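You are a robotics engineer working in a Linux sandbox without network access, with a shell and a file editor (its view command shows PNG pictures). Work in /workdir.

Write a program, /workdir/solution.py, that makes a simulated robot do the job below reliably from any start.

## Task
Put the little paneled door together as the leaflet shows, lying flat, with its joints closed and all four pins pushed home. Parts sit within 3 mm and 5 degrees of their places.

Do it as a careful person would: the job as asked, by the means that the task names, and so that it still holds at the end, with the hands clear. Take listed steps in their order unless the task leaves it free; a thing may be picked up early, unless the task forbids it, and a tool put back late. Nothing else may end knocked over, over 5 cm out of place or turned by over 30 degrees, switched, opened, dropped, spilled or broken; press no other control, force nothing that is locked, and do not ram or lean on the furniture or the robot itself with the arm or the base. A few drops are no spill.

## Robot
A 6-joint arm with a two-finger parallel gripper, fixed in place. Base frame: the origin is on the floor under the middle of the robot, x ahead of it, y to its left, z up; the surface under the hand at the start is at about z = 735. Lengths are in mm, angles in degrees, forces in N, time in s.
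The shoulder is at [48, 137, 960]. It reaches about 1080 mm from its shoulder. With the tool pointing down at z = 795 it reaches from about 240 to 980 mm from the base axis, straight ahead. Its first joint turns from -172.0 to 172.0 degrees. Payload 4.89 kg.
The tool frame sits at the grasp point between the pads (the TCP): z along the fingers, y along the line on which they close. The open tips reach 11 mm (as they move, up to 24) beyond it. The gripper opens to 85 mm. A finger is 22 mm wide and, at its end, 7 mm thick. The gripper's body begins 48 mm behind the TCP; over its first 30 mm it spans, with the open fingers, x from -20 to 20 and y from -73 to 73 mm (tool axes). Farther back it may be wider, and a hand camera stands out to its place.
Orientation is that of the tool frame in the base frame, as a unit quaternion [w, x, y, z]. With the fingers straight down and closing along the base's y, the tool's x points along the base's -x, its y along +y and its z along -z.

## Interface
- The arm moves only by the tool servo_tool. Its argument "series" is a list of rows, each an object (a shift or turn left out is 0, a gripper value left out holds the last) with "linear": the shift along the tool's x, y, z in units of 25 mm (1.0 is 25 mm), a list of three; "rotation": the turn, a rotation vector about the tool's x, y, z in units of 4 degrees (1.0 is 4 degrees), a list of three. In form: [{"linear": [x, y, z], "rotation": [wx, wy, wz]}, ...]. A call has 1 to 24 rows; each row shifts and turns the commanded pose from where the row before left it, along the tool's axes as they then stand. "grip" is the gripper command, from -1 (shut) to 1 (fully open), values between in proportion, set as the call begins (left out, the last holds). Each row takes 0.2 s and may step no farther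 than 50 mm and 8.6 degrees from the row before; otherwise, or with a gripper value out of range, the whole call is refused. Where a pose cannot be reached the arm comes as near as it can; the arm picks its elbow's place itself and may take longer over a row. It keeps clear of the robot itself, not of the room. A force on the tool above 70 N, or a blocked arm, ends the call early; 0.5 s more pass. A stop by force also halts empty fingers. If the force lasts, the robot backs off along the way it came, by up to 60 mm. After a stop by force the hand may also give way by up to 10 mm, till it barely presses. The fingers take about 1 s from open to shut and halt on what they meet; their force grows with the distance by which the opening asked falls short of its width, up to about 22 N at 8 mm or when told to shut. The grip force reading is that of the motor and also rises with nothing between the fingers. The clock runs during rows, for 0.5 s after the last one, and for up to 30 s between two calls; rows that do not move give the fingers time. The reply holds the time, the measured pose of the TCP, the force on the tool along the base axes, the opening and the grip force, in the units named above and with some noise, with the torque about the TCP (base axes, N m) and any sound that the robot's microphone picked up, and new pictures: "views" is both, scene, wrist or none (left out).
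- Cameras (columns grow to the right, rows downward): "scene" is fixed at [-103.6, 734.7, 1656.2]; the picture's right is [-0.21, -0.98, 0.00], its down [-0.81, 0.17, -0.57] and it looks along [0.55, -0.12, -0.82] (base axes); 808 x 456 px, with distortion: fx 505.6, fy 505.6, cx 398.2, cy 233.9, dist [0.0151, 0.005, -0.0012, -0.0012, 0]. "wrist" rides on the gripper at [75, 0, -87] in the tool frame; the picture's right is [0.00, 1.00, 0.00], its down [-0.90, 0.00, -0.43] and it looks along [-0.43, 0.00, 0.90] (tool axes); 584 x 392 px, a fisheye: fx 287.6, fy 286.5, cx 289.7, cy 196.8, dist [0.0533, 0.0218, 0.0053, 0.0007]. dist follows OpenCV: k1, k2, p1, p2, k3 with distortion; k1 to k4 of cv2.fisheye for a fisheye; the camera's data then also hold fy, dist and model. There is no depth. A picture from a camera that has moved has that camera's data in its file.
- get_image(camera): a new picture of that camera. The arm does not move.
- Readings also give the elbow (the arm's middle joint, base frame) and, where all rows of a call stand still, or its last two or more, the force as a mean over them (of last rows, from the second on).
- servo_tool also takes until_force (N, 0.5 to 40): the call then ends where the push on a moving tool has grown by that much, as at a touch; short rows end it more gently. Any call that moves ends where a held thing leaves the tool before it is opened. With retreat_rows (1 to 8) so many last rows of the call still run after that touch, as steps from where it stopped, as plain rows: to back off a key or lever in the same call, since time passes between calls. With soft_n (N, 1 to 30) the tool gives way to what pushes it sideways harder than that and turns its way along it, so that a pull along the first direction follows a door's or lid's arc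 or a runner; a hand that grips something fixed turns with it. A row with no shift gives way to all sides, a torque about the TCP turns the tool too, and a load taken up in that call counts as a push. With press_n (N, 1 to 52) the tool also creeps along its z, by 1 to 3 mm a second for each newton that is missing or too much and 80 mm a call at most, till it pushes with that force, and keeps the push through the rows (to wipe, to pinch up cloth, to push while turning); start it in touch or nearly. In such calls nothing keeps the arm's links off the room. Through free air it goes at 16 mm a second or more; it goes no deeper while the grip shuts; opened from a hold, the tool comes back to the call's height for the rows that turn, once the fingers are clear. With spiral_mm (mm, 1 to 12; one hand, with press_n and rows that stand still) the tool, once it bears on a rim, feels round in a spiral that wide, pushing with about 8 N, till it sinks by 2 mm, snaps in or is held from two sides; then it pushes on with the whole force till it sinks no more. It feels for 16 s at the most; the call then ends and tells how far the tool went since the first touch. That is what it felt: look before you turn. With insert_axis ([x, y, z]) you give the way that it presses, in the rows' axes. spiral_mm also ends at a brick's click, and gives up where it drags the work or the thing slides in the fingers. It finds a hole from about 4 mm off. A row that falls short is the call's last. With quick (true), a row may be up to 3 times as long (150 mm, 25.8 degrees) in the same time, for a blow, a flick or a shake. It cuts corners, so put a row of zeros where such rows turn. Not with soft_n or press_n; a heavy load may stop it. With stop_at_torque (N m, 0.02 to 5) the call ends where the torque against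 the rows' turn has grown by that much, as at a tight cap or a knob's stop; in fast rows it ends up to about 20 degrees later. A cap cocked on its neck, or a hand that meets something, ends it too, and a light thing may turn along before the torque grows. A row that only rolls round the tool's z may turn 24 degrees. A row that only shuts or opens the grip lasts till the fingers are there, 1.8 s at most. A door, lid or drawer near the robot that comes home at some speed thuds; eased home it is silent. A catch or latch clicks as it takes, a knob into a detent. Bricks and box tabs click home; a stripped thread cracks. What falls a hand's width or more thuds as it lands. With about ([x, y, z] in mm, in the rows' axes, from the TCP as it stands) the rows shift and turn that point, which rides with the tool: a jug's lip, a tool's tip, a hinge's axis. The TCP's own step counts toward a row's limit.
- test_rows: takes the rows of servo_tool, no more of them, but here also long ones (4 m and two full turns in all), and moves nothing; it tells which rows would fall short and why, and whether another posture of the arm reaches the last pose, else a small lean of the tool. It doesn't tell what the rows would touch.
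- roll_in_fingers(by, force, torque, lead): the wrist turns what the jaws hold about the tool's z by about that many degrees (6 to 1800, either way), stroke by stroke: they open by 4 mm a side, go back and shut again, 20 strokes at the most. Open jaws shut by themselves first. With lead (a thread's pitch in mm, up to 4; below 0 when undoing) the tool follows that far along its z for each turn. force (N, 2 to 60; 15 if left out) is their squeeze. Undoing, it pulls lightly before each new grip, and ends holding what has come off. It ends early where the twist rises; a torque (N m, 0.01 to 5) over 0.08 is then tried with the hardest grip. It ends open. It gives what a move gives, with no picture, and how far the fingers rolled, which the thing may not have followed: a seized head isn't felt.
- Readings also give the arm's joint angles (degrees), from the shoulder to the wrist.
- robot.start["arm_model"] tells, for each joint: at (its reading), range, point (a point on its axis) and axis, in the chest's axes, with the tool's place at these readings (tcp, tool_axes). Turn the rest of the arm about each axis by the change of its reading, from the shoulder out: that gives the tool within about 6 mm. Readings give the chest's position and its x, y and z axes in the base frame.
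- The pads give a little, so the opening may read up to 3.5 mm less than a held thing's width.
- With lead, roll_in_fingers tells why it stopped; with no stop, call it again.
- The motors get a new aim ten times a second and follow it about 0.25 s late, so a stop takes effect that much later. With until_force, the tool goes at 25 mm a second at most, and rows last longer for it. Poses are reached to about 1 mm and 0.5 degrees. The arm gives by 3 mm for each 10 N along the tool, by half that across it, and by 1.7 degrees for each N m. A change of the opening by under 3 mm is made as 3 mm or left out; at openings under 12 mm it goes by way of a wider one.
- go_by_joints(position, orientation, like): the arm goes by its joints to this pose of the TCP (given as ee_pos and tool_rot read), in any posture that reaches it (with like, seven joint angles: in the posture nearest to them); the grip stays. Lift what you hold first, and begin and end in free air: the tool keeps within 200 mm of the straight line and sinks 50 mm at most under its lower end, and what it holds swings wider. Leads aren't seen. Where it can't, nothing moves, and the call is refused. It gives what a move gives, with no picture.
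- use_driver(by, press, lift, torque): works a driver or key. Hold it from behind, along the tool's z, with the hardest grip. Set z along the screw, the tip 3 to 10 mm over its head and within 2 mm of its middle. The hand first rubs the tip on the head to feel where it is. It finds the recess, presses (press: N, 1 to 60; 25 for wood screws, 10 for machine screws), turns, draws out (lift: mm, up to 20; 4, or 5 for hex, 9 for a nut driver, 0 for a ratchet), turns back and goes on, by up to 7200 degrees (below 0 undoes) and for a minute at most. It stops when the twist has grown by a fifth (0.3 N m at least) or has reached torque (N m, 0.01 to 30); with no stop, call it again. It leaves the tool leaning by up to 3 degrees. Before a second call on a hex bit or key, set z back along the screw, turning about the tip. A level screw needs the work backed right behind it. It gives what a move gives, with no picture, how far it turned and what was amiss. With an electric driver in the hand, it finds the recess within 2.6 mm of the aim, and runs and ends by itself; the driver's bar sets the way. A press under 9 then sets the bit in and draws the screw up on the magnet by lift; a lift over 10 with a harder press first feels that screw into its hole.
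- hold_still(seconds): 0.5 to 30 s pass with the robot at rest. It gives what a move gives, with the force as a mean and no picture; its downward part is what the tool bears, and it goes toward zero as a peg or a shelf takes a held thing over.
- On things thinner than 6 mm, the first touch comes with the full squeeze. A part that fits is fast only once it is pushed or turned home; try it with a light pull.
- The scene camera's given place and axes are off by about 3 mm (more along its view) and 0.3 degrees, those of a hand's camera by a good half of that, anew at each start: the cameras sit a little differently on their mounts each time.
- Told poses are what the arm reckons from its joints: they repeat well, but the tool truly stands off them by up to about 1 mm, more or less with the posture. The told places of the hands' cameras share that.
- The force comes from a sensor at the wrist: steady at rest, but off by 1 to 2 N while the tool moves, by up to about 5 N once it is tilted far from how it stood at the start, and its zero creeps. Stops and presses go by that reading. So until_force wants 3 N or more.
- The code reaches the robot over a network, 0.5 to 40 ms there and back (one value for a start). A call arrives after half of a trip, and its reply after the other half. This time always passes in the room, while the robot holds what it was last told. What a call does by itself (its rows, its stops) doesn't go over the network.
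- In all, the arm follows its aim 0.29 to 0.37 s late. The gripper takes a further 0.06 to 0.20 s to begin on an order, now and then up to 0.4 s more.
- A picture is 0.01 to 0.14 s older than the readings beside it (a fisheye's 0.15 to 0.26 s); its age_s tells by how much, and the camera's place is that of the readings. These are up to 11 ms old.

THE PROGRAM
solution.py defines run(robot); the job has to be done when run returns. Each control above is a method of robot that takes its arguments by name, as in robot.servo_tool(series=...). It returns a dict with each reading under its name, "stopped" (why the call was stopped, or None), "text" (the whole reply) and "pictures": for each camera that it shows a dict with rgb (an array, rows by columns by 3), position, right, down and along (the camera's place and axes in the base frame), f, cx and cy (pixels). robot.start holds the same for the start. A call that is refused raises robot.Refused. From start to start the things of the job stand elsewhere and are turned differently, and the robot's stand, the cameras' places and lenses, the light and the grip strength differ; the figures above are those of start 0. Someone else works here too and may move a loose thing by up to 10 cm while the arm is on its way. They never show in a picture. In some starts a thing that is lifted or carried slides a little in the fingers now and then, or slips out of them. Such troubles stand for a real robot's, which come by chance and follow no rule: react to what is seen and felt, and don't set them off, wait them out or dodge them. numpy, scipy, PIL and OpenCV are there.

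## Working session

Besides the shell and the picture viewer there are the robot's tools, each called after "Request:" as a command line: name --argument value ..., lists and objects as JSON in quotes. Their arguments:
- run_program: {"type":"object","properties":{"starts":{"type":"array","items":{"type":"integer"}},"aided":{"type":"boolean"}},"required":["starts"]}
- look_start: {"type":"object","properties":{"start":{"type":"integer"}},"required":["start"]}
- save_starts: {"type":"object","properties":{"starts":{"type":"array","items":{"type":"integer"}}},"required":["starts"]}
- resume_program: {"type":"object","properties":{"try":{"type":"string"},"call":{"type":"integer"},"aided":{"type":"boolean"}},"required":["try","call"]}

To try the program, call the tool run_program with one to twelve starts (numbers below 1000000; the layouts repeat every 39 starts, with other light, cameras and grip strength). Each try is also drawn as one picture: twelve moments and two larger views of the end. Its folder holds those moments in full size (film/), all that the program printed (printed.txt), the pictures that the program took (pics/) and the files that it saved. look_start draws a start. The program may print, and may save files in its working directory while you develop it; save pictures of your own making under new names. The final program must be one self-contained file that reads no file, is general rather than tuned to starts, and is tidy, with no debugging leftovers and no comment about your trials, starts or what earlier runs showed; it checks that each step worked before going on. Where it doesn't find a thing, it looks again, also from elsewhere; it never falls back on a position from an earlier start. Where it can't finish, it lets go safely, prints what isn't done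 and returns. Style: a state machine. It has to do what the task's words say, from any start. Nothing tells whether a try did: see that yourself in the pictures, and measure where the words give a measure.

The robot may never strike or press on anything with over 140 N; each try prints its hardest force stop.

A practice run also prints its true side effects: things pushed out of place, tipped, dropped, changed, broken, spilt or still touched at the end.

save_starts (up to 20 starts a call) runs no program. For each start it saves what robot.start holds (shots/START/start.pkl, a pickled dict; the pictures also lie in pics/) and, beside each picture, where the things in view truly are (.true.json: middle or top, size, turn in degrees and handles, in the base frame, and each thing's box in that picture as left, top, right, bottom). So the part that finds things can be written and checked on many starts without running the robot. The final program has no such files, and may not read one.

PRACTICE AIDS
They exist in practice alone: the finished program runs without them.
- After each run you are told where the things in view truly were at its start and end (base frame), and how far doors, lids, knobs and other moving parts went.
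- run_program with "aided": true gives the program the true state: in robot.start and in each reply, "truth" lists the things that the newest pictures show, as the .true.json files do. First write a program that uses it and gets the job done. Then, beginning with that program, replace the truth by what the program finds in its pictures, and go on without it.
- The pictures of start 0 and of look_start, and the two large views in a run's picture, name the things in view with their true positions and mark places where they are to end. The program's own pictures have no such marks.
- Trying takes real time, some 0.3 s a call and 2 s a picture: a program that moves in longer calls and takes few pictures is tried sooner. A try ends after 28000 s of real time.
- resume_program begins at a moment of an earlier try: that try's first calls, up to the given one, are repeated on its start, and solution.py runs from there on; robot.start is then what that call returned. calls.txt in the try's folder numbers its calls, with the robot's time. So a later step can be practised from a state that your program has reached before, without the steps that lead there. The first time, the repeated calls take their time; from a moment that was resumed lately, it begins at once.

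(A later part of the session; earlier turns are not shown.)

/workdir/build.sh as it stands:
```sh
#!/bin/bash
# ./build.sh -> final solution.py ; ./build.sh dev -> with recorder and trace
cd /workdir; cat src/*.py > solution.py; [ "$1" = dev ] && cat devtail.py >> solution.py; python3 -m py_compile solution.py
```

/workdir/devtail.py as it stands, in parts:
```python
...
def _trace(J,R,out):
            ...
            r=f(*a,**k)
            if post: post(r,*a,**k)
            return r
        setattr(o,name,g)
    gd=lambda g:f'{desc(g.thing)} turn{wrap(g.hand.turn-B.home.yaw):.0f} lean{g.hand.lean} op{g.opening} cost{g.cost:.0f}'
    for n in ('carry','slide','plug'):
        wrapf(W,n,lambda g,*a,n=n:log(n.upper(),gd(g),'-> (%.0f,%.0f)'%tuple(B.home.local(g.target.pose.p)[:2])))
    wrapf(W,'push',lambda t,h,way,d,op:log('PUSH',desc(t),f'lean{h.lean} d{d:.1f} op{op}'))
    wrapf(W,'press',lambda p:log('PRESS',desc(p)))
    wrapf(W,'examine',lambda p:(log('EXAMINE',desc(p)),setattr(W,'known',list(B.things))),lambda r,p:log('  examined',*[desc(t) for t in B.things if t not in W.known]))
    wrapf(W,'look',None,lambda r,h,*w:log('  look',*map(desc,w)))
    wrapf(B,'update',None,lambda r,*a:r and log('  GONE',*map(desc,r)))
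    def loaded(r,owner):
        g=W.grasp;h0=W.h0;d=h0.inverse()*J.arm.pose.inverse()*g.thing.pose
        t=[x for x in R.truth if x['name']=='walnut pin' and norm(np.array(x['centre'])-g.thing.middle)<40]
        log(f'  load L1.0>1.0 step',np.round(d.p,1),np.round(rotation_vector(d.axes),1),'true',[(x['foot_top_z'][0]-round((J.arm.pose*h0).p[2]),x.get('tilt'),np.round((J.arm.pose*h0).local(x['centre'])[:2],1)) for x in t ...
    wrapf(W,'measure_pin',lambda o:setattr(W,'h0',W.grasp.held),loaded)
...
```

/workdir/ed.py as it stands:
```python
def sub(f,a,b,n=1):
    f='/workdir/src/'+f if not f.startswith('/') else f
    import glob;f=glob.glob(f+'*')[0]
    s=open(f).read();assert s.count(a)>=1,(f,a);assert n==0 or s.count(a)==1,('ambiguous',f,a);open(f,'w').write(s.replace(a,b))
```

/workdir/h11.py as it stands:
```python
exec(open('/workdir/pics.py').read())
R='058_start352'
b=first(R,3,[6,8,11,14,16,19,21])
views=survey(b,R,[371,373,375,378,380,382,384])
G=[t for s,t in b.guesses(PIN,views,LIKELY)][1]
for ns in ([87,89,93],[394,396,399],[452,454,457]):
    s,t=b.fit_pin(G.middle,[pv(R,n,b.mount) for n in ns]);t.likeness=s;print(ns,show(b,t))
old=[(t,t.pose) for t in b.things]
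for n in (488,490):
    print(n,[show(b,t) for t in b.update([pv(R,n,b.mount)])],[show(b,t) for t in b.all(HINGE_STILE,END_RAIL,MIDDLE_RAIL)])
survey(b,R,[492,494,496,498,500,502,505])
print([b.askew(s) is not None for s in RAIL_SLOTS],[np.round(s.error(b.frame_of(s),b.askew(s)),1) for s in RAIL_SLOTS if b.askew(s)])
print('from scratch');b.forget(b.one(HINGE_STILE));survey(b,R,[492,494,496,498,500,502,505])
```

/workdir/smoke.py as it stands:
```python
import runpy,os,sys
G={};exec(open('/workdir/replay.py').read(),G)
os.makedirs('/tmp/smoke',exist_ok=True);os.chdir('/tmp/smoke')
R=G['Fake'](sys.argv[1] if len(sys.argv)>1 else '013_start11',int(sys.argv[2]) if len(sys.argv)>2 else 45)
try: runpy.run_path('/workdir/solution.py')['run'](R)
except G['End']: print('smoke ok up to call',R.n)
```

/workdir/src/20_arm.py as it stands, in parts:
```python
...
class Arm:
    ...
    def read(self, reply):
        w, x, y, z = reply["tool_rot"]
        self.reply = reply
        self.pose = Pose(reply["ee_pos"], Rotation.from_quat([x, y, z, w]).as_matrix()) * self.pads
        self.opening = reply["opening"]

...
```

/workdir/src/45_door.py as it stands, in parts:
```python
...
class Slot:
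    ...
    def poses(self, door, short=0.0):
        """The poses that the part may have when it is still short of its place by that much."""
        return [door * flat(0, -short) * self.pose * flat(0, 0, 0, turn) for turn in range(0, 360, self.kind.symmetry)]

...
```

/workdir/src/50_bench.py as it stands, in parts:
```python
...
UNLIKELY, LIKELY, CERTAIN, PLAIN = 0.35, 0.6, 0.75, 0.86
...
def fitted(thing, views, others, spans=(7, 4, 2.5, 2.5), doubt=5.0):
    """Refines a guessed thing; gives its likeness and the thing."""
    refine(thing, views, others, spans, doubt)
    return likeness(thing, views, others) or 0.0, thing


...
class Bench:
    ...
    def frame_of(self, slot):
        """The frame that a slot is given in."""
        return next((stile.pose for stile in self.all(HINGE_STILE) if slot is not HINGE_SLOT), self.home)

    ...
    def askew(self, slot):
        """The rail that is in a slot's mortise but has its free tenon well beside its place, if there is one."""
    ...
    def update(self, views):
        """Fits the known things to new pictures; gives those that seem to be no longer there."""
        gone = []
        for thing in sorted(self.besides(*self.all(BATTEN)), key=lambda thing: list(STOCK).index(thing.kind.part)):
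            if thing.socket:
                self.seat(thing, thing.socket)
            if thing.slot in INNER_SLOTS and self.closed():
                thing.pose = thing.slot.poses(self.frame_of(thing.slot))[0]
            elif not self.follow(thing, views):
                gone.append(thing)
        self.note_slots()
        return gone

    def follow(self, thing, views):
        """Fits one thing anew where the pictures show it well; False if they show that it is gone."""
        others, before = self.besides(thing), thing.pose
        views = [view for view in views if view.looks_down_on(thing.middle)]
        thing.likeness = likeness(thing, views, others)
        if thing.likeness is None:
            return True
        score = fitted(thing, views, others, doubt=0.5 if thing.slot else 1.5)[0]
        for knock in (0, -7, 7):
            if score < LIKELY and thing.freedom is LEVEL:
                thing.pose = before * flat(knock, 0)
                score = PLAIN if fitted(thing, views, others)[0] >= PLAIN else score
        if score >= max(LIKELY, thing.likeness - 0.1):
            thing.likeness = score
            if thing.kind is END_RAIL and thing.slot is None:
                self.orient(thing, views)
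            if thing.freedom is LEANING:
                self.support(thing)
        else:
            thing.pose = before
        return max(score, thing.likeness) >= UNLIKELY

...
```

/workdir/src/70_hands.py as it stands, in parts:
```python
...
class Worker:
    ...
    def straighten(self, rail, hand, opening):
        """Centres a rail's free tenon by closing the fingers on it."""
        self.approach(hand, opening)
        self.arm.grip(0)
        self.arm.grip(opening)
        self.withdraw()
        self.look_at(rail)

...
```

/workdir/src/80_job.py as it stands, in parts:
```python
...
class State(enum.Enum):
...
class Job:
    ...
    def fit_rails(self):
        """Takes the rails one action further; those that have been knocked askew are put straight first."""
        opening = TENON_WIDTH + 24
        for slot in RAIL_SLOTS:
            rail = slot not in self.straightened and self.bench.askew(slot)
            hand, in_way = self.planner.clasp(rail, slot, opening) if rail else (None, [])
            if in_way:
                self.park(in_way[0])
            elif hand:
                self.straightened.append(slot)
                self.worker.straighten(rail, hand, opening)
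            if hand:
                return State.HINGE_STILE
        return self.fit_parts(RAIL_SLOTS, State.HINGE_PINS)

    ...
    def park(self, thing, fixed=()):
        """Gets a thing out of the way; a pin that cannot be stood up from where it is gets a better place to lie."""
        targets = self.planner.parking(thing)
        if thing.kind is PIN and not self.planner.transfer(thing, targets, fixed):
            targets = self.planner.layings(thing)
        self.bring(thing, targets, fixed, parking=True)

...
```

```bash
cd /workdir; export OMP_NUM_THREADS=1 OPENBLAS_NUM_THREADS=1; cat > e1.py <<'E'
exec(open('ed.py').read())
sub('50','''                score = PLAIN if fitted(thing, views, others)[0] >= PLAIN else score
''','''                knocked = fitted(thing, views, others)[0]
                score = knocked if knocked >= CERTAIN else score
''')
sub('50','''                thing.pose = thing.slot.poses(self.frame_of(thing.slot))[0]
''','''                thing.pose, thing.likeness = thing.slot.poses(self.frame_of(thing.slot))[0], None
''')
sub('50','''        """Fits one thing anew where the pictures show it well; False if they show that it is gone."""
''','''        """Fits one thing anew, also if it was knocked a little; False if the pictures show that it is gone."""
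''')
sub('80','''            rail = slot not in self.straightened and self.bench.askew(slot)
''','''            rail = None if slot in self.straightened else self.bench.askew(slot)
''')
sub('80','''                self.park(in_way[0])
            elif hand:
                self.straightened.append(slot)
                self.worker.straighten(rail, hand, opening)
            if hand:
                return State.HINGE_STILE
''','''                self.park(in_way[0])
                return State.HINGE_STILE
            if hand:
                self.straightened.append(slot)
                self.worker.straighten(rail, hand, opening)
                return State.HINGE_STILE
''')
E
python3 e1.py; sed -i "s/    wrapf(W,'press',lambda p:log('PRESS',desc(p)))/&\n    wrapf(W,'straighten',lambda p,h,o:log('STRAIGHTEN',desc(p),h.lean))/" devtail.py; python3 h11.py | grep -E "^4[89]" | cut -c1-200; ./build.sh dev; timeout 500 python3 smoke.py 057_start330 330 2>&1 | tail -3
```

```text
488 [] ['hinge stile(7.0,-0.2,z11.0,-0.3d,t0) L0.81 SET', 'end rail(94.4,-66.0,z11.0,87.2d,t0) L1.0 SET', 'end rail(-89.5,-64.7,z11.0,-90.0d,t0) L0.24 ', 'middle rail(4.5,-65.8,z11.0,87.4d,t0) L1.0 SE
490 [] ['hinge stile(7.1,0.1,z11.0,-0.1d,t0) L0.88 SET', 'end rail(94.2,-65.9,z11.0,87.1d,t0) L1.0 SET', 'end rail(-89.5,-64.7,z11.0,-90.0d,t0) L0.22 ', 'middle rail(4.5,-65.7,z11.0,87.3d,t0) L1.0 SET
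The door is put together.
```

Request:
resume_program --try "058_start352" --call 490

```text
start 352: the program ran to its end; ended at 1760 s after 286 calls; force stops 0; side effects: none; picture: runs/059_start352/film.png
truly, at the start (base frame, mm): knob stile middle [377.0, 450.0, 756.0], turned 124.0 degrees; drilled end rail middle [407.0, 552.0, 746.0], turned 50.0 degrees; drilled end rail middle [753.0, 318.0, 746.0], turned 1.0 degrees; double-grooved rail middle [602.0, 390.0, 746.0], turned -178.0 degrees; raised panel middle [250.0, 765.0, 746.0], turned 72.0 degrees; raised panel middle [541.0, 219.0, 746.0], turned -11.0 degrees; walnut pin middle [307.0, 689.0, 751.0], turned 135.0 degrees; walnut pin middle [407.0, 834.0, 751.0], turned -43.0 degrees; walnut pin middle [176.0, 687.0, 751.0], turned 45.0 degrees; walnut pin middle [480.0, 445.0, 751.0], turned -87.0 degrees; turned spacer middle [688.0, 116.0, 755.0], turned -51.0 degrees; hinge stile middle [578.0, 576.0, 746.0], turned -51.0 degrees; medium drill bushing middle [794.0, 203.0, 757.0], turned -51.0 degrees; large drill bushing middle [772.0, 159.0, 757.0], turned -51.0 degrees; small drill bushing middle [820.0, 170.0, 757.0], turned -51.0 degrees; bushing holder middle [803.0, 157.0, 748.0], turned -51.0 degrees
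truly, at the end (base frame, mm): knob stile middle [481.0, 490.0, 756.0], turned 128.0 degrees; drilled end rail middle [476.0, 601.0, 746.0], turned -52.0 degrees; drilled end rail middle [588.0, 460.0, 746.0], turned 128.0 degrees; double-grooved rail middle [532.0, 530.0, 746.0], turned 128.0 degrees; raised panel middle [505.0, 566.0, 746.0], turned 129.0 degrees; raised panel middle [560.0, 496.0, 746.0], turned -51.0 degrees; walnut pin middle [635.0, 497.0, 753.0], turned 113.0 degrees; walnut pin middle [523.0, 638.0, 753.0], turned 73.0 degrees; walnut pin middle [541.0, 423.0, 753.0], turned 8.0 degrees; walnut pin middle [428.0, 563.0, 753.0], turned 118.0 degrees; hinge stile middle [583.0, 571.0, 746.0], turned -51.0 degrees; pin holder middle [268.0, 604.0, 750.0], turned -51.0 degrees; leaflet middle [699.0, 730.0, 868.0], turned -50.0 degrees
truly, parts that move: brown mailer right inner wall turns from 90 (shut) to 0 (open) degrees: -0 at the start, -0 to -0 on the way, -0 at the end; brown mailer right back ear turns from 90 (shut) to 0 (open) degrees: 0 at the start, 0 to 0 on the way, 0 at the end; brown mailer right lid wing turns from 90 (shut) to 0 (open) degrees: 0 at the start, 0 to 0 on the way, 0 at the end; brown mailer lid turns from 90 (shut) to 0 (open) degrees: -0 at the start, -0 to -0 on the way, -0 at the end; brown mailer right wall top turns from 90 (shut) to 0 (open) degrees: -0 at the start, -0 to -0 on the way, -0 at the end; brown mailer right front ear turns from 90 (shut) to 0 (open) degrees: -0 at the start, -0 to -0 on the way, -0 at the end; brown mailer right outer wall turns from 90 (shut) to 0 (open) degrees: -0 at the start, -0 to -0 on the way, -0 at the end
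While fitting the knob stile: a move ended early (stopped in row 17: the held thing left the tool; the commanded pose is now the measured one).
While fitting the knob stile: a move ended early (stopped in row 4: the held thing left the tool; the commanded pose is now the measured one).
The door is put together.
```

```bash
cd /workdir; grep -v -E "move ok" runs/059_start352/trace.txt | cut -c1-150 | sed -n 1,48p
```

```text
 17 1248s EXAMINE pin(-168.9,-211.7,z7.0,t90) L-
 24 1286s   examined pin(-168.9,-211.7,z7.0,t90) L0.80
 39 1318s SURVEY mount [-0.13  1.29  1.48  0.06  0.12 -0.21] pads 1.18
 39 1318s       batten(-0.0,32.7,0.0d) L0.90 
 39 1318s       hinge stile(6.9,0.0,-0.1d) L0.99 SET 
 39 1318s       knob stile(-26.9,-236.3,175.1d) L1.00 
 39 1318s       pin holder(-214.9,-225.4,0.0d) L1.00 
 39 1318s       end rail(94.1,-66.2,87.5d) L1.00 g1.8
 39 1318s       end rail(-85.1,-65.8,-92.0d) L1.00 g1.1
 39 1318s       middle rail(4.1,-66.1,87.4d) L1.00 
 39 1318s       panel(256.8,-251.5,130.1d) L0.97 
 39 1318s       panel(-352.3,-139.7,33.5d) L0.99 
 39 1318s       pin(-83.1,-4.8,z1.0,t0) L1.00 
 39 1318s       pin(96.9,-5.2,z1.2,t0) L1.00 
 39 1318s       pin(-337.4,-246.0,z0.0,t0) L1.00 
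 39 1318s       pin(-168.9,-211.7,z7.0,t90) L0.92 
 39 1318s STRAIGHTEN middle rail(4.1,-66.1,87.4d) L1.00 0
 43 1330s     grip 25.8 35N
 47 1335s   look middle rail(6.4,-66.1,89.9d) L1.00
 47 1335s STRAIGHTEN end rail(-85.2,-65.6,-91.9d) L1.00 SET 0
 51 1343s     grip 25.8 35N
 55 1348s   look end rail(-83.6,-65.6,-90.9d) L0.98 SET
 55 1348s STRAIGHTEN end rail(94.1,-66.0,87.3d) L1.00 SET 0
 59 1355s     grip 25.8 35N
 63 1359s   look end rail(95.9,-65.9,89.7d) L1.00 SET
 63 1359s PRESS pin(96.7,-5.3,z1.8,t0) L1.00
 65 1363s     grip 0.0 25N
 67 1367s     move STOP stopped in row 8: the force on the tool  miss [-0.2 -0.1  9.3] F [ 0. -1.  0.] op0.0
 69 1369s PRESS pin(-83.3,-4.7,z1.4,t0) L1.00
 71 1373s     grip 0.0 29N
 73 1377s     move STOP stopped in row 8: the force on the tool  miss [0.2 0.3 9.2] F [ 0. -1.  2.] op0.0
 75 1379s CARRY knob stile(-26.9,-236.3,175.1d) L- turn100 lean0 op42 cost0 -> (208,-60)
 77 1383s   look knob stile(-27.0,-236.1,175.1d) L1.00
 80 1389s     grip 21.7 35N
 83 1399s     move STOP stopped in row 8: the force on the tool  miss [0.3 0.  2.1] F [ 0. -0. -0.] op21.7
 87 1404s   look knob stile(207.4,-60.7,105.1d) L1.00
 87 1404s CARRY panel(256.8,-251.0,130.0d) L0.82 turn130 lean0 op80 cost1 -> (51,-197)
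 89 1409s   look panel(256.3,-251.2,130.0d) L1.00
 92 1414s     grip 60.0 34N
 95 1423s     move STOP stopped in row 8: the force on the tool  miss [0.3 0.4 3. ] F [ 0. -1. -1.] op60.0
 99 1428s   look panel(51.2,-197.0,90.0d) L1.00
 99 1428s SLIDE panel(51.2,-197.0,90.0d) L1.00 turn90 lean0 op80 cost5 -> (51,-141)
101 1430s   look panel(51.5,-196.9,89.9d) L1.00
104 1436s     grip 60.0 34N
110 1444s   look panel(51.3,-140.7,90.1d) L1.00
110 1444s PUSH panel(51.3,-140.7,90.1d) L1.00 lean8 d75.8 op19.999999999999993
118 1458s   look panel(51.5,-63.8,90.3d) L1.00 SET
118 1458s CARRY panel(-352.9,-139.5,33.2d) L- turn33 lean0 op80 cost2 -> (-38,-197)
```

Request:
run_program --starts '[350,352,345,340,310,315,321,313,93,95,349,346]'

```text
start 350: the program ran to its end; ended at 714 s after 349 calls; force stops 0; side effects: none; picture: runs/060_start350/film.png
truly, at the start (base frame, mm): knob stile middle [434.0, 287.0, 756.0], turned -39.0 degrees; drilled end rail middle [310.0, 604.0, 746.0], turned 46.0 degrees; drilled end rail middle [620.0, 273.0, 746.0], turned 170.0 degrees; double-grooved rail middle [585.0, 420.0, 746.0], turned -48.0 degrees; raised panel middle [299.0, 727.0, 746.0], turned 34.0 degrees; raised panel middle [431.0, 442.0, 746.0], turned 8.0 degrees; walnut pin middle [391.0, 611.0, 751.0], turned 75.0 degrees; walnut pin middle [267.0, 544.0, 751.0], turned 112.0 degrees; walnut pin middle [197.0, 740.0, 751.0], turned 44.0 degrees; walnut pin middle [169.0, 708.0, 751.0], turned -49.0 degrees; pin holder middle [197.0, 604.0, 750.0], turned -51.0 degrees
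truly, at the end (base frame, mm): knob stile middle [407.0, 494.0, 756.0], turned 129.0 degrees; drilled end rail middle [402.0, 605.0, 746.0], turned -51.0 degrees; drilled end rail middle [514.0, 465.0, 746.0], turned 129.0 degrees; double-grooved rail middle [458.0, 535.0, 746.0], turned -51.0 degrees; raised panel middle [429.0, 570.0, 746.0], turned -51.0 degrees; raised panel middle [485.0, 500.0, 746.0], turned -51.0 degrees; walnut pin middle [355.0, 568.0, 753.0], turned 77.0 degrees; walnut pin middle [560.0, 502.0, 753.0], turned 93.0 degrees; walnut pin middle [448.0, 643.0, 753.0], turned 7.0 degrees; walnut pin middle [467.0, 427.0, 753.0], turned -86.0 degrees; hinge stile middle [508.0, 576.0, 746.0], turned -51.0 degrees; pin holder middle [198.0, 603.0, 750.0], turned -51.0 degrees; leaflet middle [652.0, 646.0, 868.0], turned -47.0 degrees
truly, parts that move: brown mailer right inner wall turns from 90 (shut) to 0 (open) degrees: -0 at the start, -0 to -0 on the way, -0 at the end; brown mailer right wall top turns from 90 (shut) to 0 (open) degrees: -0 at the start, -0 to -0 on the way, -0 at the end; brown mailer right outer wall turns from 90 (shut) to 0 (open) degrees: -0 at the start, -0 to -0 on the way, -0 at the end
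While sliding in the two panels: a move ended early (stopped in row 8: the held thing left the tool; the commanded pose is now the measured one).
While sliding in the two panels: a move ended early (stopped in row 4: the held thing left the tool; the commanded pose is now the measured one).
The door is put together.

start 352: the program ran to its end; ended at 707 s after 349 calls; force stops 0; side effects: none; picture: runs/060_start352/film.png
truly, at the start (base frame, mm): knob stile middle [377.0, 450.0, 756.0], turned 124.0 degrees; drilled end rail middle [407.0, 552.0, 746.0], turned 50.0 degrees; drilled end rail middle [753.0, 318.0, 746.0], turned 1.0 degrees; double-grooved rail middle [602.0, 390.0, 746.0], turned -178.0 degrees; raised panel middle [250.0, 765.0, 746.0], turned 72.0 degrees; raised panel middle [541.0, 219.0, 746.0], turned -11.0 degrees; walnut pin middle [307.0, 689.0, 751.0], turned 135.0 degrees; walnut pin middle [407.0, 834.0, 751.0], turned -43.0 degrees; walnut pin middle [176.0, 687.0, 751.0], turned 45.0 degrees; walnut pin middle [480.0, 445.0, 751.0], turned -87.0 degrees; turned spacer middle [688.0, 116.0, 755.0], turned -51.0 degrees; hinge stile middle [578.0, 576.0, 746.0], turned -51.0 degrees; medium drill bushing middle [794.0, 203.0, 757.0], turned -51.0 degrees; large drill bushing middle [772.0, 159.0, 757.0], turned -51.0 degrees; small drill bushing middle [820.0, 170.0, 757.0], turned -51.0 degrees; bushing holder middle [803.0, 157.0, 748.0], turned -51.0 degrees
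truly, at the end (base frame, mm): knob stile middle [477.0, 494.0, 756.0], turned 129.0 degrees; drilled end rail middle [472.0, 605.0, 746.0], turned -51.0 degrees; drilled end rail middle [584.0, 465.0, 746.0], turned 129.0 degrees; double-grooved rail middle [528.0, 535.0, 746.0], turned 129.0 degrees; raised panel middle [501.0, 571.0, 746.0], turned 129.0 degrees; raised panel middle [557.0, 500.0, 746.0], turned -51.0 degrees; walnut pin middle [631.0, 502.0, 753.0], turned 113.0 degrees; walnut pin middle [519.0, 643.0, 753.0], turned -64.0 degrees; walnut pin middle [537.0, 427.0, 753.0], turned 75.0 degrees; walnut pin middle [425.0, 567.0, 753.0], turned -70.0 degrees; hinge stile middle [579.0, 576.0, 746.0], turned -51.0 degrees; pin holder middle [268.0, 604.0, 750.0], turned -51.0 degrees; leaflet middle [699.0, 730.0, 868.0], turned -50.0 degrees
truly, parts that move: brown mailer right inner wall turns from 90 (shut) to 0 (open) degrees: -0 at the start, -0 to -0 on the way, -0 at the end; brown mailer right back ear turns from 90 (shut) to 0 (open) degrees: 0 at the start, 0 to 0 on the way, 0 at the end; brown mailer right wall top turns from 90 (shut) to 0 (open) degrees: -0 at the start, -0 to -0 on the way, -0 at the end; brown mailer right lid wing turns from 90 (shut) to 0 (open) degrees: 0 at the start, 0 to 0 on the way, 0 at the end; brown mailer right outer wall turns from 90 (shut) to 0 (open) degrees: -0 at the start, -0 to -0 on the way, -0 at the end; brown mailer right front ear turns from 90 (shut) to 0 (open) degrees: -0 at the start, -0 to -0 on the way, -0 at the end
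While pinning the knob side: a move ended early (stopped in row 4: the held thing left the tool; the commanded pose is now the measured one).
While pinning the knob side: a move ended early (stopped in row 5: the held thing left the tool; the commanded pose is now the measured one).
The door is put together.

start 345: the program ran to its end; ended at 761 s after 388 calls; force stops 0; side effects: none; picture: runs/060_start345/film.png
truly, at the start (base frame, mm): knob stile middle [374.0, 449.0, 756.0], turned 7.0 degrees; drilled end rail middle [344.0, 687.0, 746.0], turned -53.0 degrees; drilled end rail middle [475.0, 273.0, 746.0], turned 162.0 degrees; double-grooved rail middle [666.0, 369.0, 746.0], turned -155.0 degrees; raised panel middle [332.0, 864.0, 746.0], turned -109.0 degrees; raised panel middle [609.0, 231.0, 746.0], turned -7.0 degrees; walnut pin middle [184.0, 711.0, 751.0], turned 174.0 degrees; walnut pin middle [142.0, 655.0, 751.0], turned -164.0 degrees; walnut pin middle [237.0, 710.0, 751.0], turned 51.0 degrees; walnut pin middle [285.0, 585.0, 751.0], turned 149.0 degrees; pin holder middle [197.0, 604.0, 750.0], turned -51.0 degrees; hinge stile middle [507.0, 576.0, 746.0], turned -51.0 degrees
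truly, at the end (base frame, mm): knob stile middle [407.0, 494.0, 756.0], turned 128.0 degrees; drilled end rail middle [401.0, 605.0, 746.0], turned -51.0 degrees; drilled end rail middle [514.0, 465.0, 746.0], turned 129.0 degrees; double-grooved rail middle [458.0, 535.0, 746.0], turned -51.0 degrees; raised panel middle [430.0, 571.0, 746.0], turned -51.0 degrees; raised panel middle [487.0, 500.0, 746.0], turned -52.0 degrees; walnut pin middle [448.0, 643.0, 753.0], turned 138.0 degrees; walnut pin middle [467.0, 427.0, 753.0], turned 159.0 degrees; walnut pin middle [560.0, 503.0, 753.0], turned 29.0 degrees; walnut pin middle [355.0, 568.0, 753.0], turned 139.0 degrees; hinge stile middle [508.0, 576.0, 746.0], turned -51.0 degrees; pin holder middle [197.0, 604.0, 750.0], turned -51.0 degrees; leaflet middle [648.0, 707.0, 868.0], turned -47.0 degrees
truly, parts that move: brown mailer right inner wall turns from 90 (shut) to 0 (open) degrees: -0 at the start, -0 to -0 on the way, -0 at the end; brown mailer right wall top turns from 90 (shut) to 0 (open) degrees: -0 at the start, -0 to -0 on the way, -0 at the end; brown mailer right outer wall turns from 90 (shut) to 0 (open) degrees: -0 at the start, -0 to -0 on the way, -0 at the end; brown mailer right front ear turns from 90 (shut) to 0 (open) degrees: -0 at the start, -0 to -0 on the way, -0 at the end
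While fitting the three rails: a move ended early (stopped in row 4: the held thing left the tool; the commanded pose is now the measured one).
While fitting the three rails: a move ended early (stopped in row 4: the held thing left the tool; the commanded pose is now the measured one).
While sliding in the two panels: the fingers do not get hold of the panel.
While sliding in the two panels: a move ended early (stopped in row 7: the held thing left the tool; the commanded pose is now the measured one).
The door is put together.

start 340: the program ran to its end; ended at 633 s after 313 calls; force stops 0; side effects: none; picture: runs/060_start340/film.png
truly, at the start (base frame, mm): knob stile middle [334.0, 544.0, 756.0], turned 103.0 degrees; drilled end rail middle [371.0, 763.0, 746.0], turned 136.0 degrees; drilled end rail middle [635.0, 393.0, 746.0], turned 106.0 degrees; double-grooved rail middle [550.0, 452.0, 746.0], turned -42.0 degrees; raised panel middle [331.0, 921.0, 746.0], turned -133.0 degrees; raised panel middle [415.0, 379.0, 746.0], turned -31.0 degrees; walnut pin middle [536.0, 518.0, 751.0], turned 130.0 degrees; walnut pin middle [128.0, 736.0, 751.0], turned 94.0 degrees; walnut pin middle [150.0, 619.0, 751.0], turned -154.0 degrees; walnut pin middle [257.0, 897.0, 751.0], turned 151.0 degrees; pin holder middle [197.0, 675.0, 750.0], turned -51.0 degrees; hinge stile middle [507.0, 646.0, 746.0], turned -51.0 degrees
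truly, at the end (base frame, mm): knob stile middle [407.0, 565.0, 756.0], turned 129.0 degrees; drilled end rail middle [401.0, 676.0, 746.0], turned -51.0 degrees; drilled end rail middle [514.0, 535.0, 746.0], turned 129.0 degrees; double-grooved rail middle [458.0, 606.0, 746.0], turned -51.0 degrees; raised panel middle [431.0, 641.0, 746.0], turned 129.0 degrees; raised panel middle [487.0, 570.0, 746.0], turned -52.0 degrees; walnut pin middle [561.0, 573.0, 753.0], turned 133.0 degrees; walnut pin middle [467.0, 498.0, 753.0], turned 57.0 degrees; walnut pin middle [355.0, 639.0, 753.0], turned 169.0 degrees; walnut pin middle [448.0, 713.0, 753.0], turned 115.0 degrees; hinge stile middle [508.0, 646.0, 746.0], turned -51.0 degrees; pin holder middle [197.0, 674.0, 750.0], turned -52.0 degrees; leaflet middle [626.0, 809.0, 868.0], turned -51.0 degrees
truly, parts that move: brown mailer right inner wall turns from 90 (shut) to 0 (open) degrees: -0 at the start, -0 to -0 on the way, -0 at the end; brown mailer right wall top turns from 90 (shut) to 0 (open) degrees: -0 at the start, -0 to -0 on the way, -0 at the end; brown mailer right back ear turns from 90 (shut) to 0 (open) degrees: 0 at the start, 0 to 0 on the way, 0 at the end; brown mailer right outer wall turns from 90 (shut) to 0 (open) degrees: -0 at the start, -0 to -0 on the way, -0 at the end
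While fitting the three rails: a move ended early (stopped in row 4: the held thing left the tool; the commanded pose is now the measured one).
The door is put together.

start 310: the program ran to its end; ended at 700 s after 343 calls; force stops 0; side effects: none; picture: runs/060_start310/film.png
truly, at the start (base frame, mm): knob stile middle [396.0, 444.0, 756.0], turned -48.0 degrees; drilled end rail middle [444.0, 566.0, 746.0], turned 26.0 degrees; drilled end rail middle [730.0, 357.0, 746.0], turned -56.0 degrees; double-grooved rail middle [587.0, 430.0, 746.0], turned -113.0 degrees; raised panel middle [458.0, 722.0, 746.0], turned -156.0 degrees; raised panel middle [561.0, 255.0, 746.0], turned -137.0 degrees; walnut pin middle [240.0, 480.0, 742.0], turned -155.0 degrees; walnut pin middle [139.0, 664.0, 751.0], turned -118.0 degrees; walnut pin middle [287.0, 701.0, 751.0], turned 118.0 degrees; walnut pin middle [491.0, 317.0, 751.0], turned 124.0 degrees; pin holder middle [254.0, 600.0, 750.0], turned -56.0 degrees; hinge stile middle [578.0, 576.0, 746.0], turned -51.0 degrees
truly, at the end (base frame, mm): knob stile middle [478.0, 494.0, 756.0], turned 129.0 degrees; drilled end rail middle [472.0, 605.0, 746.0], turned -51.0 degrees; drilled end rail middle [585.0, 464.0, 746.0], turned 129.0 degrees; double-grooved rail middle [529.0, 535.0, 746.0], turned -51.0 degrees; raised panel middle [502.0, 570.0, 746.0], turned 129.0 degrees; raised panel middle [557.0, 500.0, 746.0], turned -52.0 degrees; walnut pin middle [425.0, 568.0, 753.0], turned -157.0 degrees; walnut pin middle [538.0, 427.0, 753.0], turned -153.0 degrees; walnut pin middle [519.0, 643.0, 753.0], turned 95.0 degrees; walnut pin middle [631.0, 501.0, 753.0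], turned 147.0 degrees; hinge stile middle [579.0, 575.0, 746.0], turned -51.0 degrees; pin holder middle [254.0, 600.0, 750.0], turned -56.0 degrees; leaflet middle [702.0, 749.0, 868.0], turned -51.0 degrees
truly, parts that move: brown mailer right inner wall turns from 90 (shut) to 0 (open) degrees: -0 at the start, -0 to -0 on the way, -0 at the end; brown mailer right wall top turns from 90 (shut) to 0 (open) degrees: -0 at the start, -0 to -0 on the way, -0 at the end; brown mailer right front ear turns from 90 (shut) to 0 (open) degrees: -0 at the start, -0 to -0 on the way, -0 at the end; brown mailer right outer wall turns from 90 (shut) to 0 (open) degrees: -0 at the start, -0 to -0 on the way, -0 at the end
While fitting the three rails: a move ended early (stopped in row 4: the held thing left the tool; the commanded pose is now the measured one).
While sliding in the two panels: a move ended early (stopped in row 4: the held thing left the tool; the commanded pose is now the measured one).
The door is put together.

start 315: the program ran to its end; ended at 679 s after 344 calls; force stops 0; side effects: none; picture: runs/060_start315/film.png
truly, at the start (base frame, mm): knob stile middle [325.0, 470.0, 756.0], turned 122.0 degrees; drilled end rail middle [297.0, 696.0, 746.0], turned -141.0 degrees; drilled end rail middle [658.0, 411.0, 746.0], turned 133.0 degrees; double-grooved rail middle [585.0, 467.0, 746.0], turned 159.0 degrees; raised panel middle [204.0, 839.0, 746.0], turned -152.0 degrees; raised panel middle [449.0, 536.0, 746.0], turned 130.0 degrees; walnut pin middle [347.0, 762.0, 751.0], turned 27.0 degrees; walnut pin middle [257.0, 638.0, 751.0], turned 42.0 degrees; walnut pin middle [39.0, 753.0, 751.0], turned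 -151.0 degrees; walnut pin middle [63.0, 778.0, 751.0], turned 86.0 degrees; turned spacer middle [582.0, 222.0, 755.0], turned -51.0 degrees; turned spacer middle [615.0, 157.0, 755.0], turned -51.0 degrees; large drill bushing middle [666.0, 265.0, 757.0], turned -51.0 degrees; small drill bushing middle [693.0, 232.0, 757.0], turned -51.0 degrees; medium drill bushing middle [688.0, 309.0, 757.0], turned -51.0 degrees; bushing holder middle [697.0, 263.0, 748.0], turned -51.0 degrees
truly, at the end (base frame, mm): knob stile middle [370.0, 602.0, 756.0], turned 128.0 degrees; drilled end rail middle [478.0, 571.0, 746.0], turned 128.0 degrees; drilled end rail middle [365.0, 712.0, 746.0], turned -52.0 degrees; double-grooved rail middle [422.0, 642.0, 746.0], turned 128.0 degrees; raised panel middle [395.0, 677.0, 746.0], turned 129.0 degrees; raised panel middle [451.0, 607.0, 746.0], turned 129.0 degrees; walnut pin middle [412.0, 749.0, 753.0], turned 0.0 degrees; walnut pin middle [525.0, 608.0, 753.0], turned 14.0 degrees; walnut pin middle [431.0, 534.0, 753.0], turned 172.0 degrees; walnut pin middle [318.0, 675.0, 753.0], turned 50.0 degrees; hinge stile middle [472.0, 682.0, 746.0], turned -52.0 degrees; pin holder middle [162.0, 709.0, 750.0], turned -51.0 degrees; leaflet middle [557.0, 848.0, 868.0], turned -53.0 degrees
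truly, parts that move: brown mailer right inner wall turns from 90 (shut) to 0 (open) degrees: -0 at the start, -0 to -0 on the way, -0 at the end; brown mailer right wall top turns from 90 (shut) to 0 (open) degrees: -0 at the start, -0 to -0 on the way, -0 at the end; brown mailer right back ear turns from 90 (shut) to 0 (open) degrees: 0 at the start, 0 to 0 on the way, 0 at the end; brown mailer right lid wing turns from 90 (shut) to 0 (open) degrees: 0 at the start, 0 to 0 on the way, 0 at the end; brown mailer right front ear turns from 90 (shut) to 0 (open) degrees: -0 at the start, -0 to -0 on the way, -0 at the end; brown mailer right outer wall turns from 90 (shut) to 0 (open) degrees: -0 at the start, -0 to -0 on the way, -0 at the end
While fitting the three rails: a move ended early (stopped in row 8: the held thing left the tool; the commanded pose is now the measured one).
The door is put together.

start 321: the program ran to its end; ended at 566 s after 288 calls; force stops 0; side effects: none; picture: runs/060_start321/film.png
truly, at the start (base frame, mm): knob stile middle [370.0, 510.0, 756.0], turned 123.0 degrees; drilled end rail middle [490.0, 843.0, 746.0], turned -46.0 degrees; drilled end rail middle [745.0, 416.0, 746.0], turned -45.0 degrees; double-grooved rail middle [567.0, 547.0, 746.0], turned -143.0 degrees; raised panel middle [315.0, 863.0, 746.0], turned 41.0 degrees; raised panel middle [563.0, 400.0, 746.0], turned -65.0 degrees; walnut pin middle [187.0, 699.0, 751.0], turned 160.0 degrees; walnut pin middle [391.0, 391.0, 751.0], turned 56.0 degrees; walnut pin middle [444.0, 602.0, 751.0], turned -176.0 degrees; walnut pin middle [523.0, 778.0, 751.0], turned -70.0 degrees; pin holder middle [268.0, 675.0, 750.0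], turned -51.0 degrees
truly, at the end (base frame, mm): knob stile middle [477.0, 565.0, 756.0], turned 129.0 degrees; drilled end rail middle [472.0, 677.0, 746.0], turned -51.0 degrees; drilled end rail middle [584.0, 536.0, 746.0], turned 129.0 degrees; double-grooved rail middle [528.0, 606.0, 746.0], turned -51.0 degrees; raised panel middle [500.0, 642.0, 746.0], turned -51.0 degrees; raised panel middle [556.0, 572.0, 746.0], turned -51.0 degrees; walnut pin middle [425.0, 639.0, 753.0], turned 108.0 degrees; walnut pin middle [537.0, 498.0, 753.0], turned 65.0 degrees; walnut pin middle [519.0, 714.0, 753.0], turned -174.0 degrees; walnut pin middle [631.0, 573.0, 753.0], turned -101.0 degrees; hinge stile middle [579.0, 647.0, 746.0], turned -51.0 degrees; pin holder middle [268.0, 675.0, 750.0], turned -51.0 degrees; leaflet middle [750.0, 741.0, 868.0], turned -48.0 degrees
truly, parts that move: brown mailer right inner wall turns from 90 (shut) to 0 (open) degrees: -0 at the start, -0 to -0 on the way, -0 at the end; brown mailer right wall top turns from 90 (shut) to 0 (open) degrees: -0 at the start, -0 to -0 on the way, -0 at the end; brown mailer right back ear turns from 90 (shut) to 0 (open) degrees: 0 at the start, 0 to 0 on the way, 0 at the end; brown mailer right front ear turns from 90 (shut) to 0 (open) degrees: -0 at the start, -0 to -0 on the way, -0 at the end
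The door is put together.

start 313: the program ran to its end; ended at 702 s after 337 calls; force stops 0; side effects: none; picture: runs/060_start313/film.png
truly, at the start (base frame, mm): knob stile middle [377.0, 450.0, 756.0], turned 124.0 degrees; drilled end rail middle [407.0, 552.0, 746.0], turned 50.0 degrees; drilled end rail middle [753.0, 318.0, 746.0], turned 1.0 degrees; double-grooved rail middle [602.0, 390.0, 746.0], turned -178.0 degrees; raised panel middle [250.0, 765.0, 746.0], turned 72.0 degrees; raised panel middle [541.0, 218.0, 746.0], turned -11.0 degrees; walnut pin middle [307.0, 689.0, 751.0], turned 135.0 degrees; walnut pin middle [407.0, 834.0, 751.0], turned -43.0 degrees; walnut pin middle [176.0, 687.0, 751.0], turned 45.0 degrees; walnut pin middle [480.0, 445.0, 751.0], turned -87.0 degrees; pin holder middle [268.0, 604.0, 750.0], turned -51.0 degrees
truly, at the end (base frame, mm): knob stile middle [477.0, 494.0, 756.0], turned 129.0 degrees; drilled end rail middle [472.0, 606.0, 746.0], turned -51.0 degrees; drilled end rail middle [584.0, 465.0, 746.0], turned 129.0 degrees; double-grooved rail middle [528.0, 535.0, 746.0], turned 129.0 degrees; raised panel middle [501.0, 571.0, 746.0], turned 129.0 degrees; raised panel middle [557.0, 501.0, 746.0], turned -51.0 degrees; walnut pin middle [631.0, 502.0, 753.0], turned 114.0 degrees; walnut pin middle [519.0, 643.0, 753.0], turned -64.0 degrees; walnut pin middle [537.0, 427.0, 753.0], turned 7.0 degrees; walnut pin middle [425.0, 567.0, 753.0], turned -70.0 degrees; hinge stile middle [579.0, 576.0, 746.0], turned -51.0 degrees; pin holder middle [267.0, 603.0, 750.0], turned -51.0 degrees; leaflet middle [699.0, 730.0, 868.0], turned -50.0 degrees
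truly, parts that move: brown mailer right inner wall turns from 90 (shut) to 0 (open) degrees: -0 at the start, -0 to -0 on the way, -0 at the end; brown mailer right wall top turns from 90 (shut) to 0 (open) degrees: -0 at the start, -0 to -0 on the way, -0 at the end; brown mailer right outer wall turns from 90 (shut) to 0 (open) degrees: -0 at the start, -0 to -0 on the way, -0 at the end; brown mailer right front ear turns from 90 (shut) to 0 (open) degrees: -0 at the start, -0 to -0 on the way, -0 at the end
While fitting the three rails: the fingers do not get hold of the middle rail.
While sliding in the two panels: a move ended early (stopped in row 5: the held thing left the tool; the commanded pose is now the measured one).
The door is put together.

start 93: the program ran to its end; ended at 676 s after 329 calls; force stops 0; side effects: none; picture: runs/060_start93/film.png
truly, at the start (base frame, mm): knob stile middle [359.0, 575.0, 756.0], turned -60.0 degrees; drilled end rail middle [359.0, 822.0, 746.0], turned -45.0 degrees; drilled end rail middle [602.0, 384.0, 746.0], turned 114.0 degrees; double-grooved rail middle [506.0, 586.0, 746.0], turned 26.0 degrees; raised panel middle [229.0, 878.0, 746.0], turned 13.0 degrees; raised panel middle [700.0, 523.0, 746.0], turned -125.0 degrees; walnut pin middle [143.0, 809.0, 751.0], turned -1.0 degrees; walnut pin middle [193.0, 787.0, 751.0], turned 144.0 degrees; walnut pin middle [210.0, 638.0, 751.0], turned -121.0 degrees; walnut pin middle [423.0, 950.0, 751.0], turned 71.0 degrees; turned spacer middle [653.0, 222.0, 755.0], turned -51.0 degrees; hinge stile middle [543.0, 682.0, 746.0], turned -51.0 degrees; large drill bushing middle [737.0, 265.0, 757.0], turned -51.0 degrees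; medium drill bushing middle [758.0, 309.0, 757.0], turned -51.0 degrees; turned spacer middle [686.0, 157.0, 755.0], turned -51.0 degrees; small drill bushing middle [785.0, 276.0, 757.0], turned -52.0 degrees
truly, at the end (base frame, mm): knob stile middle [443.0, 599.0, 756.0], turned 129.0 degrees; drilled end rail middle [438.0, 710.0, 746.0], turned -51.0 degrees; drilled end rail middle [550.0, 570.0, 746.0], turned 129.0 degrees; double-grooved rail middle [494.0, 640.0, 746.0], turned -51.0 degrees; raised panel middle [467.0, 676.0, 746.0], turned -51.0 degrees; raised panel middle [523.0, 605.0, 746.0], turned -52.0 degrees; walnut pin middle [503.0, 532.0, 753.0], turned -37.0 degrees; walnut pin middle [485.0, 748.0, 753.0], turned 107.0 degrees; walnut pin middle [391.0, 673.0, 753.0], turned -131.0 degrees; walnut pin middle [597.0, 607.0, 753.0], turned 65.0 degrees; hinge stile middle [545.0, 680.0, 746.0], turned -51.0 degrees; pin holder middle [233.0, 710.0, 750.0], turned -51.0 degrees; leaflet middle [667.0, 837.0, 868.0], turned -50.0 degrees
truly, parts that move: brown mailer right inner wall turns from 90 (shut) to 0 (open) degrees: -0 at the start, -0 to -0 on the way, -0 at the end; brown mailer right lid wing turns from 90 (shut) to 0 (open) degrees: 0 at the start, 0 to 0 on the way, 0 at the end; brown mailer right wall top turns from 90 (shut) to 0 (open) degrees: -0 at the start, -0 to -0 on the way, -0 at the end; brown mailer right outer wall turns from 90 (shut) to 0 (open) degrees: -0 at the start, -0 to -0 on the way, -0 at the end
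While pinning the knob side: a move ended early (stopped in row 9: the held thing left the tool; the commanded pose is now the measured one).
The door is put together.

start 95: the program ran to its end; ended at 836 s after 386 calls; force stops 0; side effects: none; picture: runs/060_start95/film.png
truly, at the start (base frame, mm): knob stile middle [444.0, 609.0, 756.0], turned 135.0 degrees; drilled end rail middle [353.0, 779.0, 746.0], turned -59.0 degrees; drilled end rail middle [641.0, 476.0, 746.0], turned 66.0 degrees; double-grooved rail middle [296.0, 593.0, 746.0], turned -21.0 degrees; raised panel middle [330.0, 928.0, 746.0], turned -31.0 degrees; raised panel middle [397.0, 516.0, 746.0], turned 137.0 degrees; walnut pin middle [255.0, 873.0, 751.0], turned 26.0 degrees; walnut pin middle [120.0, 764.0, 751.0], turned 9.0 degrees; walnut pin middle [516.0, 479.0, 751.0], turned -99.0 degrees; walnut pin middle [224.0, 836.0, 751.0], turned 113.0 degrees; pin holder middle [233.0, 710.0, 750.0], turned -51.0 degrees; cherry sample middle [147.0, 962.0, 743.0], turned -54.0 degrees
truly, at the end (base frame, mm): knob stile middle [441.0, 601.0, 756.0], turned 128.0 degrees; drilled end rail middle [437.0, 712.0, 746.0], turned -52.0 degrees; drilled end rail middle [548.0, 571.0, 746.0], turned 129.0 degrees; double-grooved rail middle [492.0, 642.0, 746.0], turned -51.0 degrees; raised panel middle [519.0, 607.0, 746.0], turned -51.0 degrees; raised panel middle [464.0, 677.0, 746.0], turned 128.0 degrees; walnut pin middle [483.0, 749.0, 753.0], turned -11.0 degrees; walnut pin middle [501.0, 534.0, 753.0], turned -27.0 degrees; walnut pin middle [595.0, 608.0, 753.0], turned 5.0 degrees; walnut pin middle [389.0, 674.0, 753.0], turned 171.0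 degrees; hinge stile middle [543.0, 682.0, 746.0], turned -51.0 degrees; pin holder middle [233.0, 710.0, 750.0], turned -51.0 degrees; leaflet middle [651.0, 824.0, 868.0], turned -54.0 degrees
truly, parts that move: brown mailer right inner wall turns from 90 (shut) to 0 (open) degrees: -0 at the start, -0 to -0 on the way, -0 at the end; brown mailer right wall top turns from 90 (shut) to 0 (open) degrees: -0 at the start, -0 to -0 on the way, -0 at the end; brown mailer right back ear turns from 90 (shut) to 0 (open) degrees: 0 at the start, 0 to 0 on the way, 0 at the end; brown mailer right lid wing turns from 90 (shut) to 0 (open) degrees: 0 at the start, 0 to 0 on the way, 0 at the end; brown mailer right outer wall turns from 90 (shut) to 0 (open) degrees: -0 at the start, -0 to -0 on the way, -0 at the end; brown mailer right front ear turns from 90 (shut) to 0 (open) degrees: -0 at the start, -0 to -0 on the way, -0 at the end
While fitting the three rails: a move ended early (stopped in row 4: the held thing left the tool; the commanded pose is now the measured one).
While fitting the three rails: a move ended early (stopped in row 18: the held thing left the tool; the commanded pose is now the measured one).
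While pinning the knob side: a move ended early (stopped in row 6: the held thing left the tool; the commanded pose is now the measured one).
The door is put together.

start 349: the program ran to its end; ended at 596 s after 307 calls; force stops 0; side effects: none; picture: runs/060_start349/film.png
truly, at the start (base frame, mm): knob stile middle [396.0, 444.0, 756.0], turned -48.0 degrees; drilled end rail middle [444.0, 566.0, 746.0], turned 26.0 degrees; drilled end rail middle [730.0, 357.0, 746.0], turned -56.0 degrees; double-grooved rail middle [587.0, 430.0, 746.0], turned -113.0 degrees; raised panel middle [458.0, 722.0, 746.0], turned -156.0 degrees; raised panel middle [561.0, 255.0, 746.0], turned -137.0 degrees; walnut pin middle [240.0, 480.0, 742.0], turned -155.0 degrees; walnut pin middle [139.0, 664.0, 751.0], turned -118.0 degrees; walnut pin middle [287.0, 701.0, 751.0], turned 118.0 degrees; walnut pin middle [491.0, 317.0, 751.0], turned 124.0 degrees; pin holder middle [254.0, 600.0, 750.0], turned -56.0 degrees; hinge stile middle [578.0, 576.0, 746.0], turned -51.0 degrees
truly, at the end (base frame, mm): knob stile middle [477.0, 495.0, 756.0], turned 129.0 degrees; drilled end rail middle [472.0, 606.0, 746.0], turned -51.0 degrees; drilled end rail middle [584.0, 465.0, 746.0], turned 129.0 degrees; double-grooved rail middle [528.0, 536.0, 746.0], turned -51.0 degrees; raised panel middle [501.0, 571.0, 746.0], turned 128.0 degrees; raised panel middle [556.0, 502.0, 746.0], turned -51.0 degrees; walnut pin middle [425.0, 568.0, 753.0], turned -154.0 degrees; walnut pin middle [537.0, 427.0, 753.0], turned -154.0 degrees; walnut pin middle [519.0, 643.0, 753.0], turned 96.0 degrees; walnut pin middle [630.0, 503.0, 753.0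], turned 142.0 degrees; hinge stile middle [579.0, 576.0, 746.0], turned -51.0 degrees; pin holder middle [254.0, 600.0, 750.0], turned -56.0 degrees; leaflet middle [702.0, 749.0, 868.0], turned -51.0 degrees
truly, parts that move: brown mailer right inner wall turns from 90 (shut) to 0 (open) degrees: -0 at the start, -0 to -0 on the way, -0 at the end; brown mailer right wall top turns from 90 (shut) to 0 (open) degrees: -0 at the start, -0 to -0 on the way, -0 at the end; brown mailer right front ear turns from 90 (shut) to 0 (open) degrees: -0 at the start, -0 to -0 on the way, -0 at the end; brown mailer right outer wall turns from 90 (shut) to 0 (open) degrees: -0 at the start, -0 to -0 on the way, -0 at the end
While fitting the three rails: a move ended early (stopped in row 11: the held thing left the tool; the commanded pose is now the measured one).
The door is put together.

start 346: the program ran to its end; ended at 597 s after 301 calls; force stops 0; side effects: none; picture: runs/060_start346/film.png
truly, at the start (base frame, mm): knob stile middle [461.0, 333.0, 756.0], turned -141.0 degrees; drilled end rail middle [345.0, 653.0, 746.0], turned -30.0 degrees; drilled end rail middle [605.0, 164.0, 746.0], turned -40.0 degrees; double-grooved rail middle [663.0, 353.0, 746.0], turned -66.0 degrees; raised panel middle [404.0, 541.0, 746.0], turned 68.0 degrees; raised panel middle [501.0, 253.0, 746.0], turned -49.0 degrees; walnut pin middle [519.0, 814.0, 751.0], turned -128.0 degrees; walnut pin middle [225.0, 685.0, 751.0], turned -117.0 degrees; walnut pin middle [425.0, 434.0, 751.0], turned -60.0 degrees; walnut pin middle [171.0, 682.0, 751.0], turned 61.0 degrees; turned spacer middle [653.0, 81.0, 755.0], turned -51.0 degrees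; large drill bushing middle [737.0, 124.0, 757.0], turned -51.0 degrees; medium drill bushing middle [758.0, 168.0, 757.0], turned -51.0 degrees; small drill bushing middle [763.0, 91.0, 757.0], turned -51.0 degrees; turned spacer middle [686.0, 15.0, 755.0], turned -51.0 degrees; small drill bushing middle [785.0, 135.0, 757.0], turned -52.0 degrees
truly, at the end (base frame, mm): knob stile middle [442.0, 459.0, 756.0], turned 129.0 degrees; drilled end rail middle [437.0, 570.0, 746.0], turned -51.0 degrees; drilled end rail middle [549.0, 429.0, 746.0], turned 129.0 degrees; double-grooved rail middle [493.0, 500.0, 746.0], turned -51.0 degrees; raised panel middle [464.0, 535.0, 746.0], turned 129.0 degrees; raised panel middle [522.0, 465.0, 746.0], turned -51.0 degrees; walnut pin middle [596.0, 467.0, 753.0], turned -84.0 degrees; walnut pin middle [484.0, 608.0, 753.0], turned -138.0 degrees; walnut pin middle [389.0, 533.0, 753.0], turned -43.0 degrees; walnut pin middle [502.0, 393.0, 753.0], turned 25.0 degrees; hinge stile middle [544.0, 540.0, 746.0], turned -51.0 degrees; pin holder middle [233.0, 569.0, 750.0], turned -52.0 degrees; leaflet middle [703.0, 640.0, 868.0], turned -53.0 degrees
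truly, parts that move: brown mailer right inner wall turns from 90 (shut) to 0 (open) degrees: -0 at the start, -0 to -0 on the way, -0 at the end; brown mailer right wall top turns from 90 (shut) to 0 (open) degrees: -0 at the start, -0 to -0 on the way, -0 at the end; brown mailer right lid wing turns from 90 (shut) to 0 (open) degrees: 0 at the start, 0 to 0 on the way, 0 at the end; brown mailer right outer wall turns from 90 (shut) to 0 (open) degrees: -0 at the start, -0 to -0 on the way, -0 at the end; brown mailer right back ear turns from 90 (shut) to 0 (open) degrees: 0 at the start, 0 to 0 on the way, 0 at the end
The door is put together.
```

```bash
cd /workdir; ls -d runs/06* | tr '\n' ' '; echo; grep -c "left the tool" runs/060_*/printed.txt | awk -F: '{s+=$2} END {print "slips",s}'; grep -h -E "STRAIGHTEN|Traceback|Error" runs/060_*/trace.txt | head; grep -h SETBACK runs/060_*/trace.txt | sed -E 's/^ *[0-9]+ +[0-9]+s //; s/row [0-9]+/row N/' | cut -c1-70 | sort | uniq -c; rm -rf src_bak_060; cp -r src src_bak_060; diff <(cat src/*.py) final_058.py | grep -c '^[<>]'
```

```text
runs/060_start310 runs/060_start313 runs/060_start315 runs/060_start321 runs/060_start340 runs/060_start345 runs/060_start346 runs/060_start349 runs/060_start350 runs/060_start352 runs/060_start93 runs/060_start95 
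slips 17
156  335s STRAIGHTEN middle rail(-1.0,-64.2,90.1d) L1.00 0
164  347s STRAIGHTEN end rail(-90.1,-64.8,-90.9d) L0.99 SET 0
172  360s STRAIGHTEN end rail(90.1,-64.9,89.0d) L- SET 0
     17 SETBACK a move ended early (stopped in row N: the held thing left the 
      1 SETBACK the fingers do not get hold of the middle rail @ ['fit_parts',
      1 SETBACK the fingers do not get hold of the panel @ ['fit_parts', 'brin
74
```

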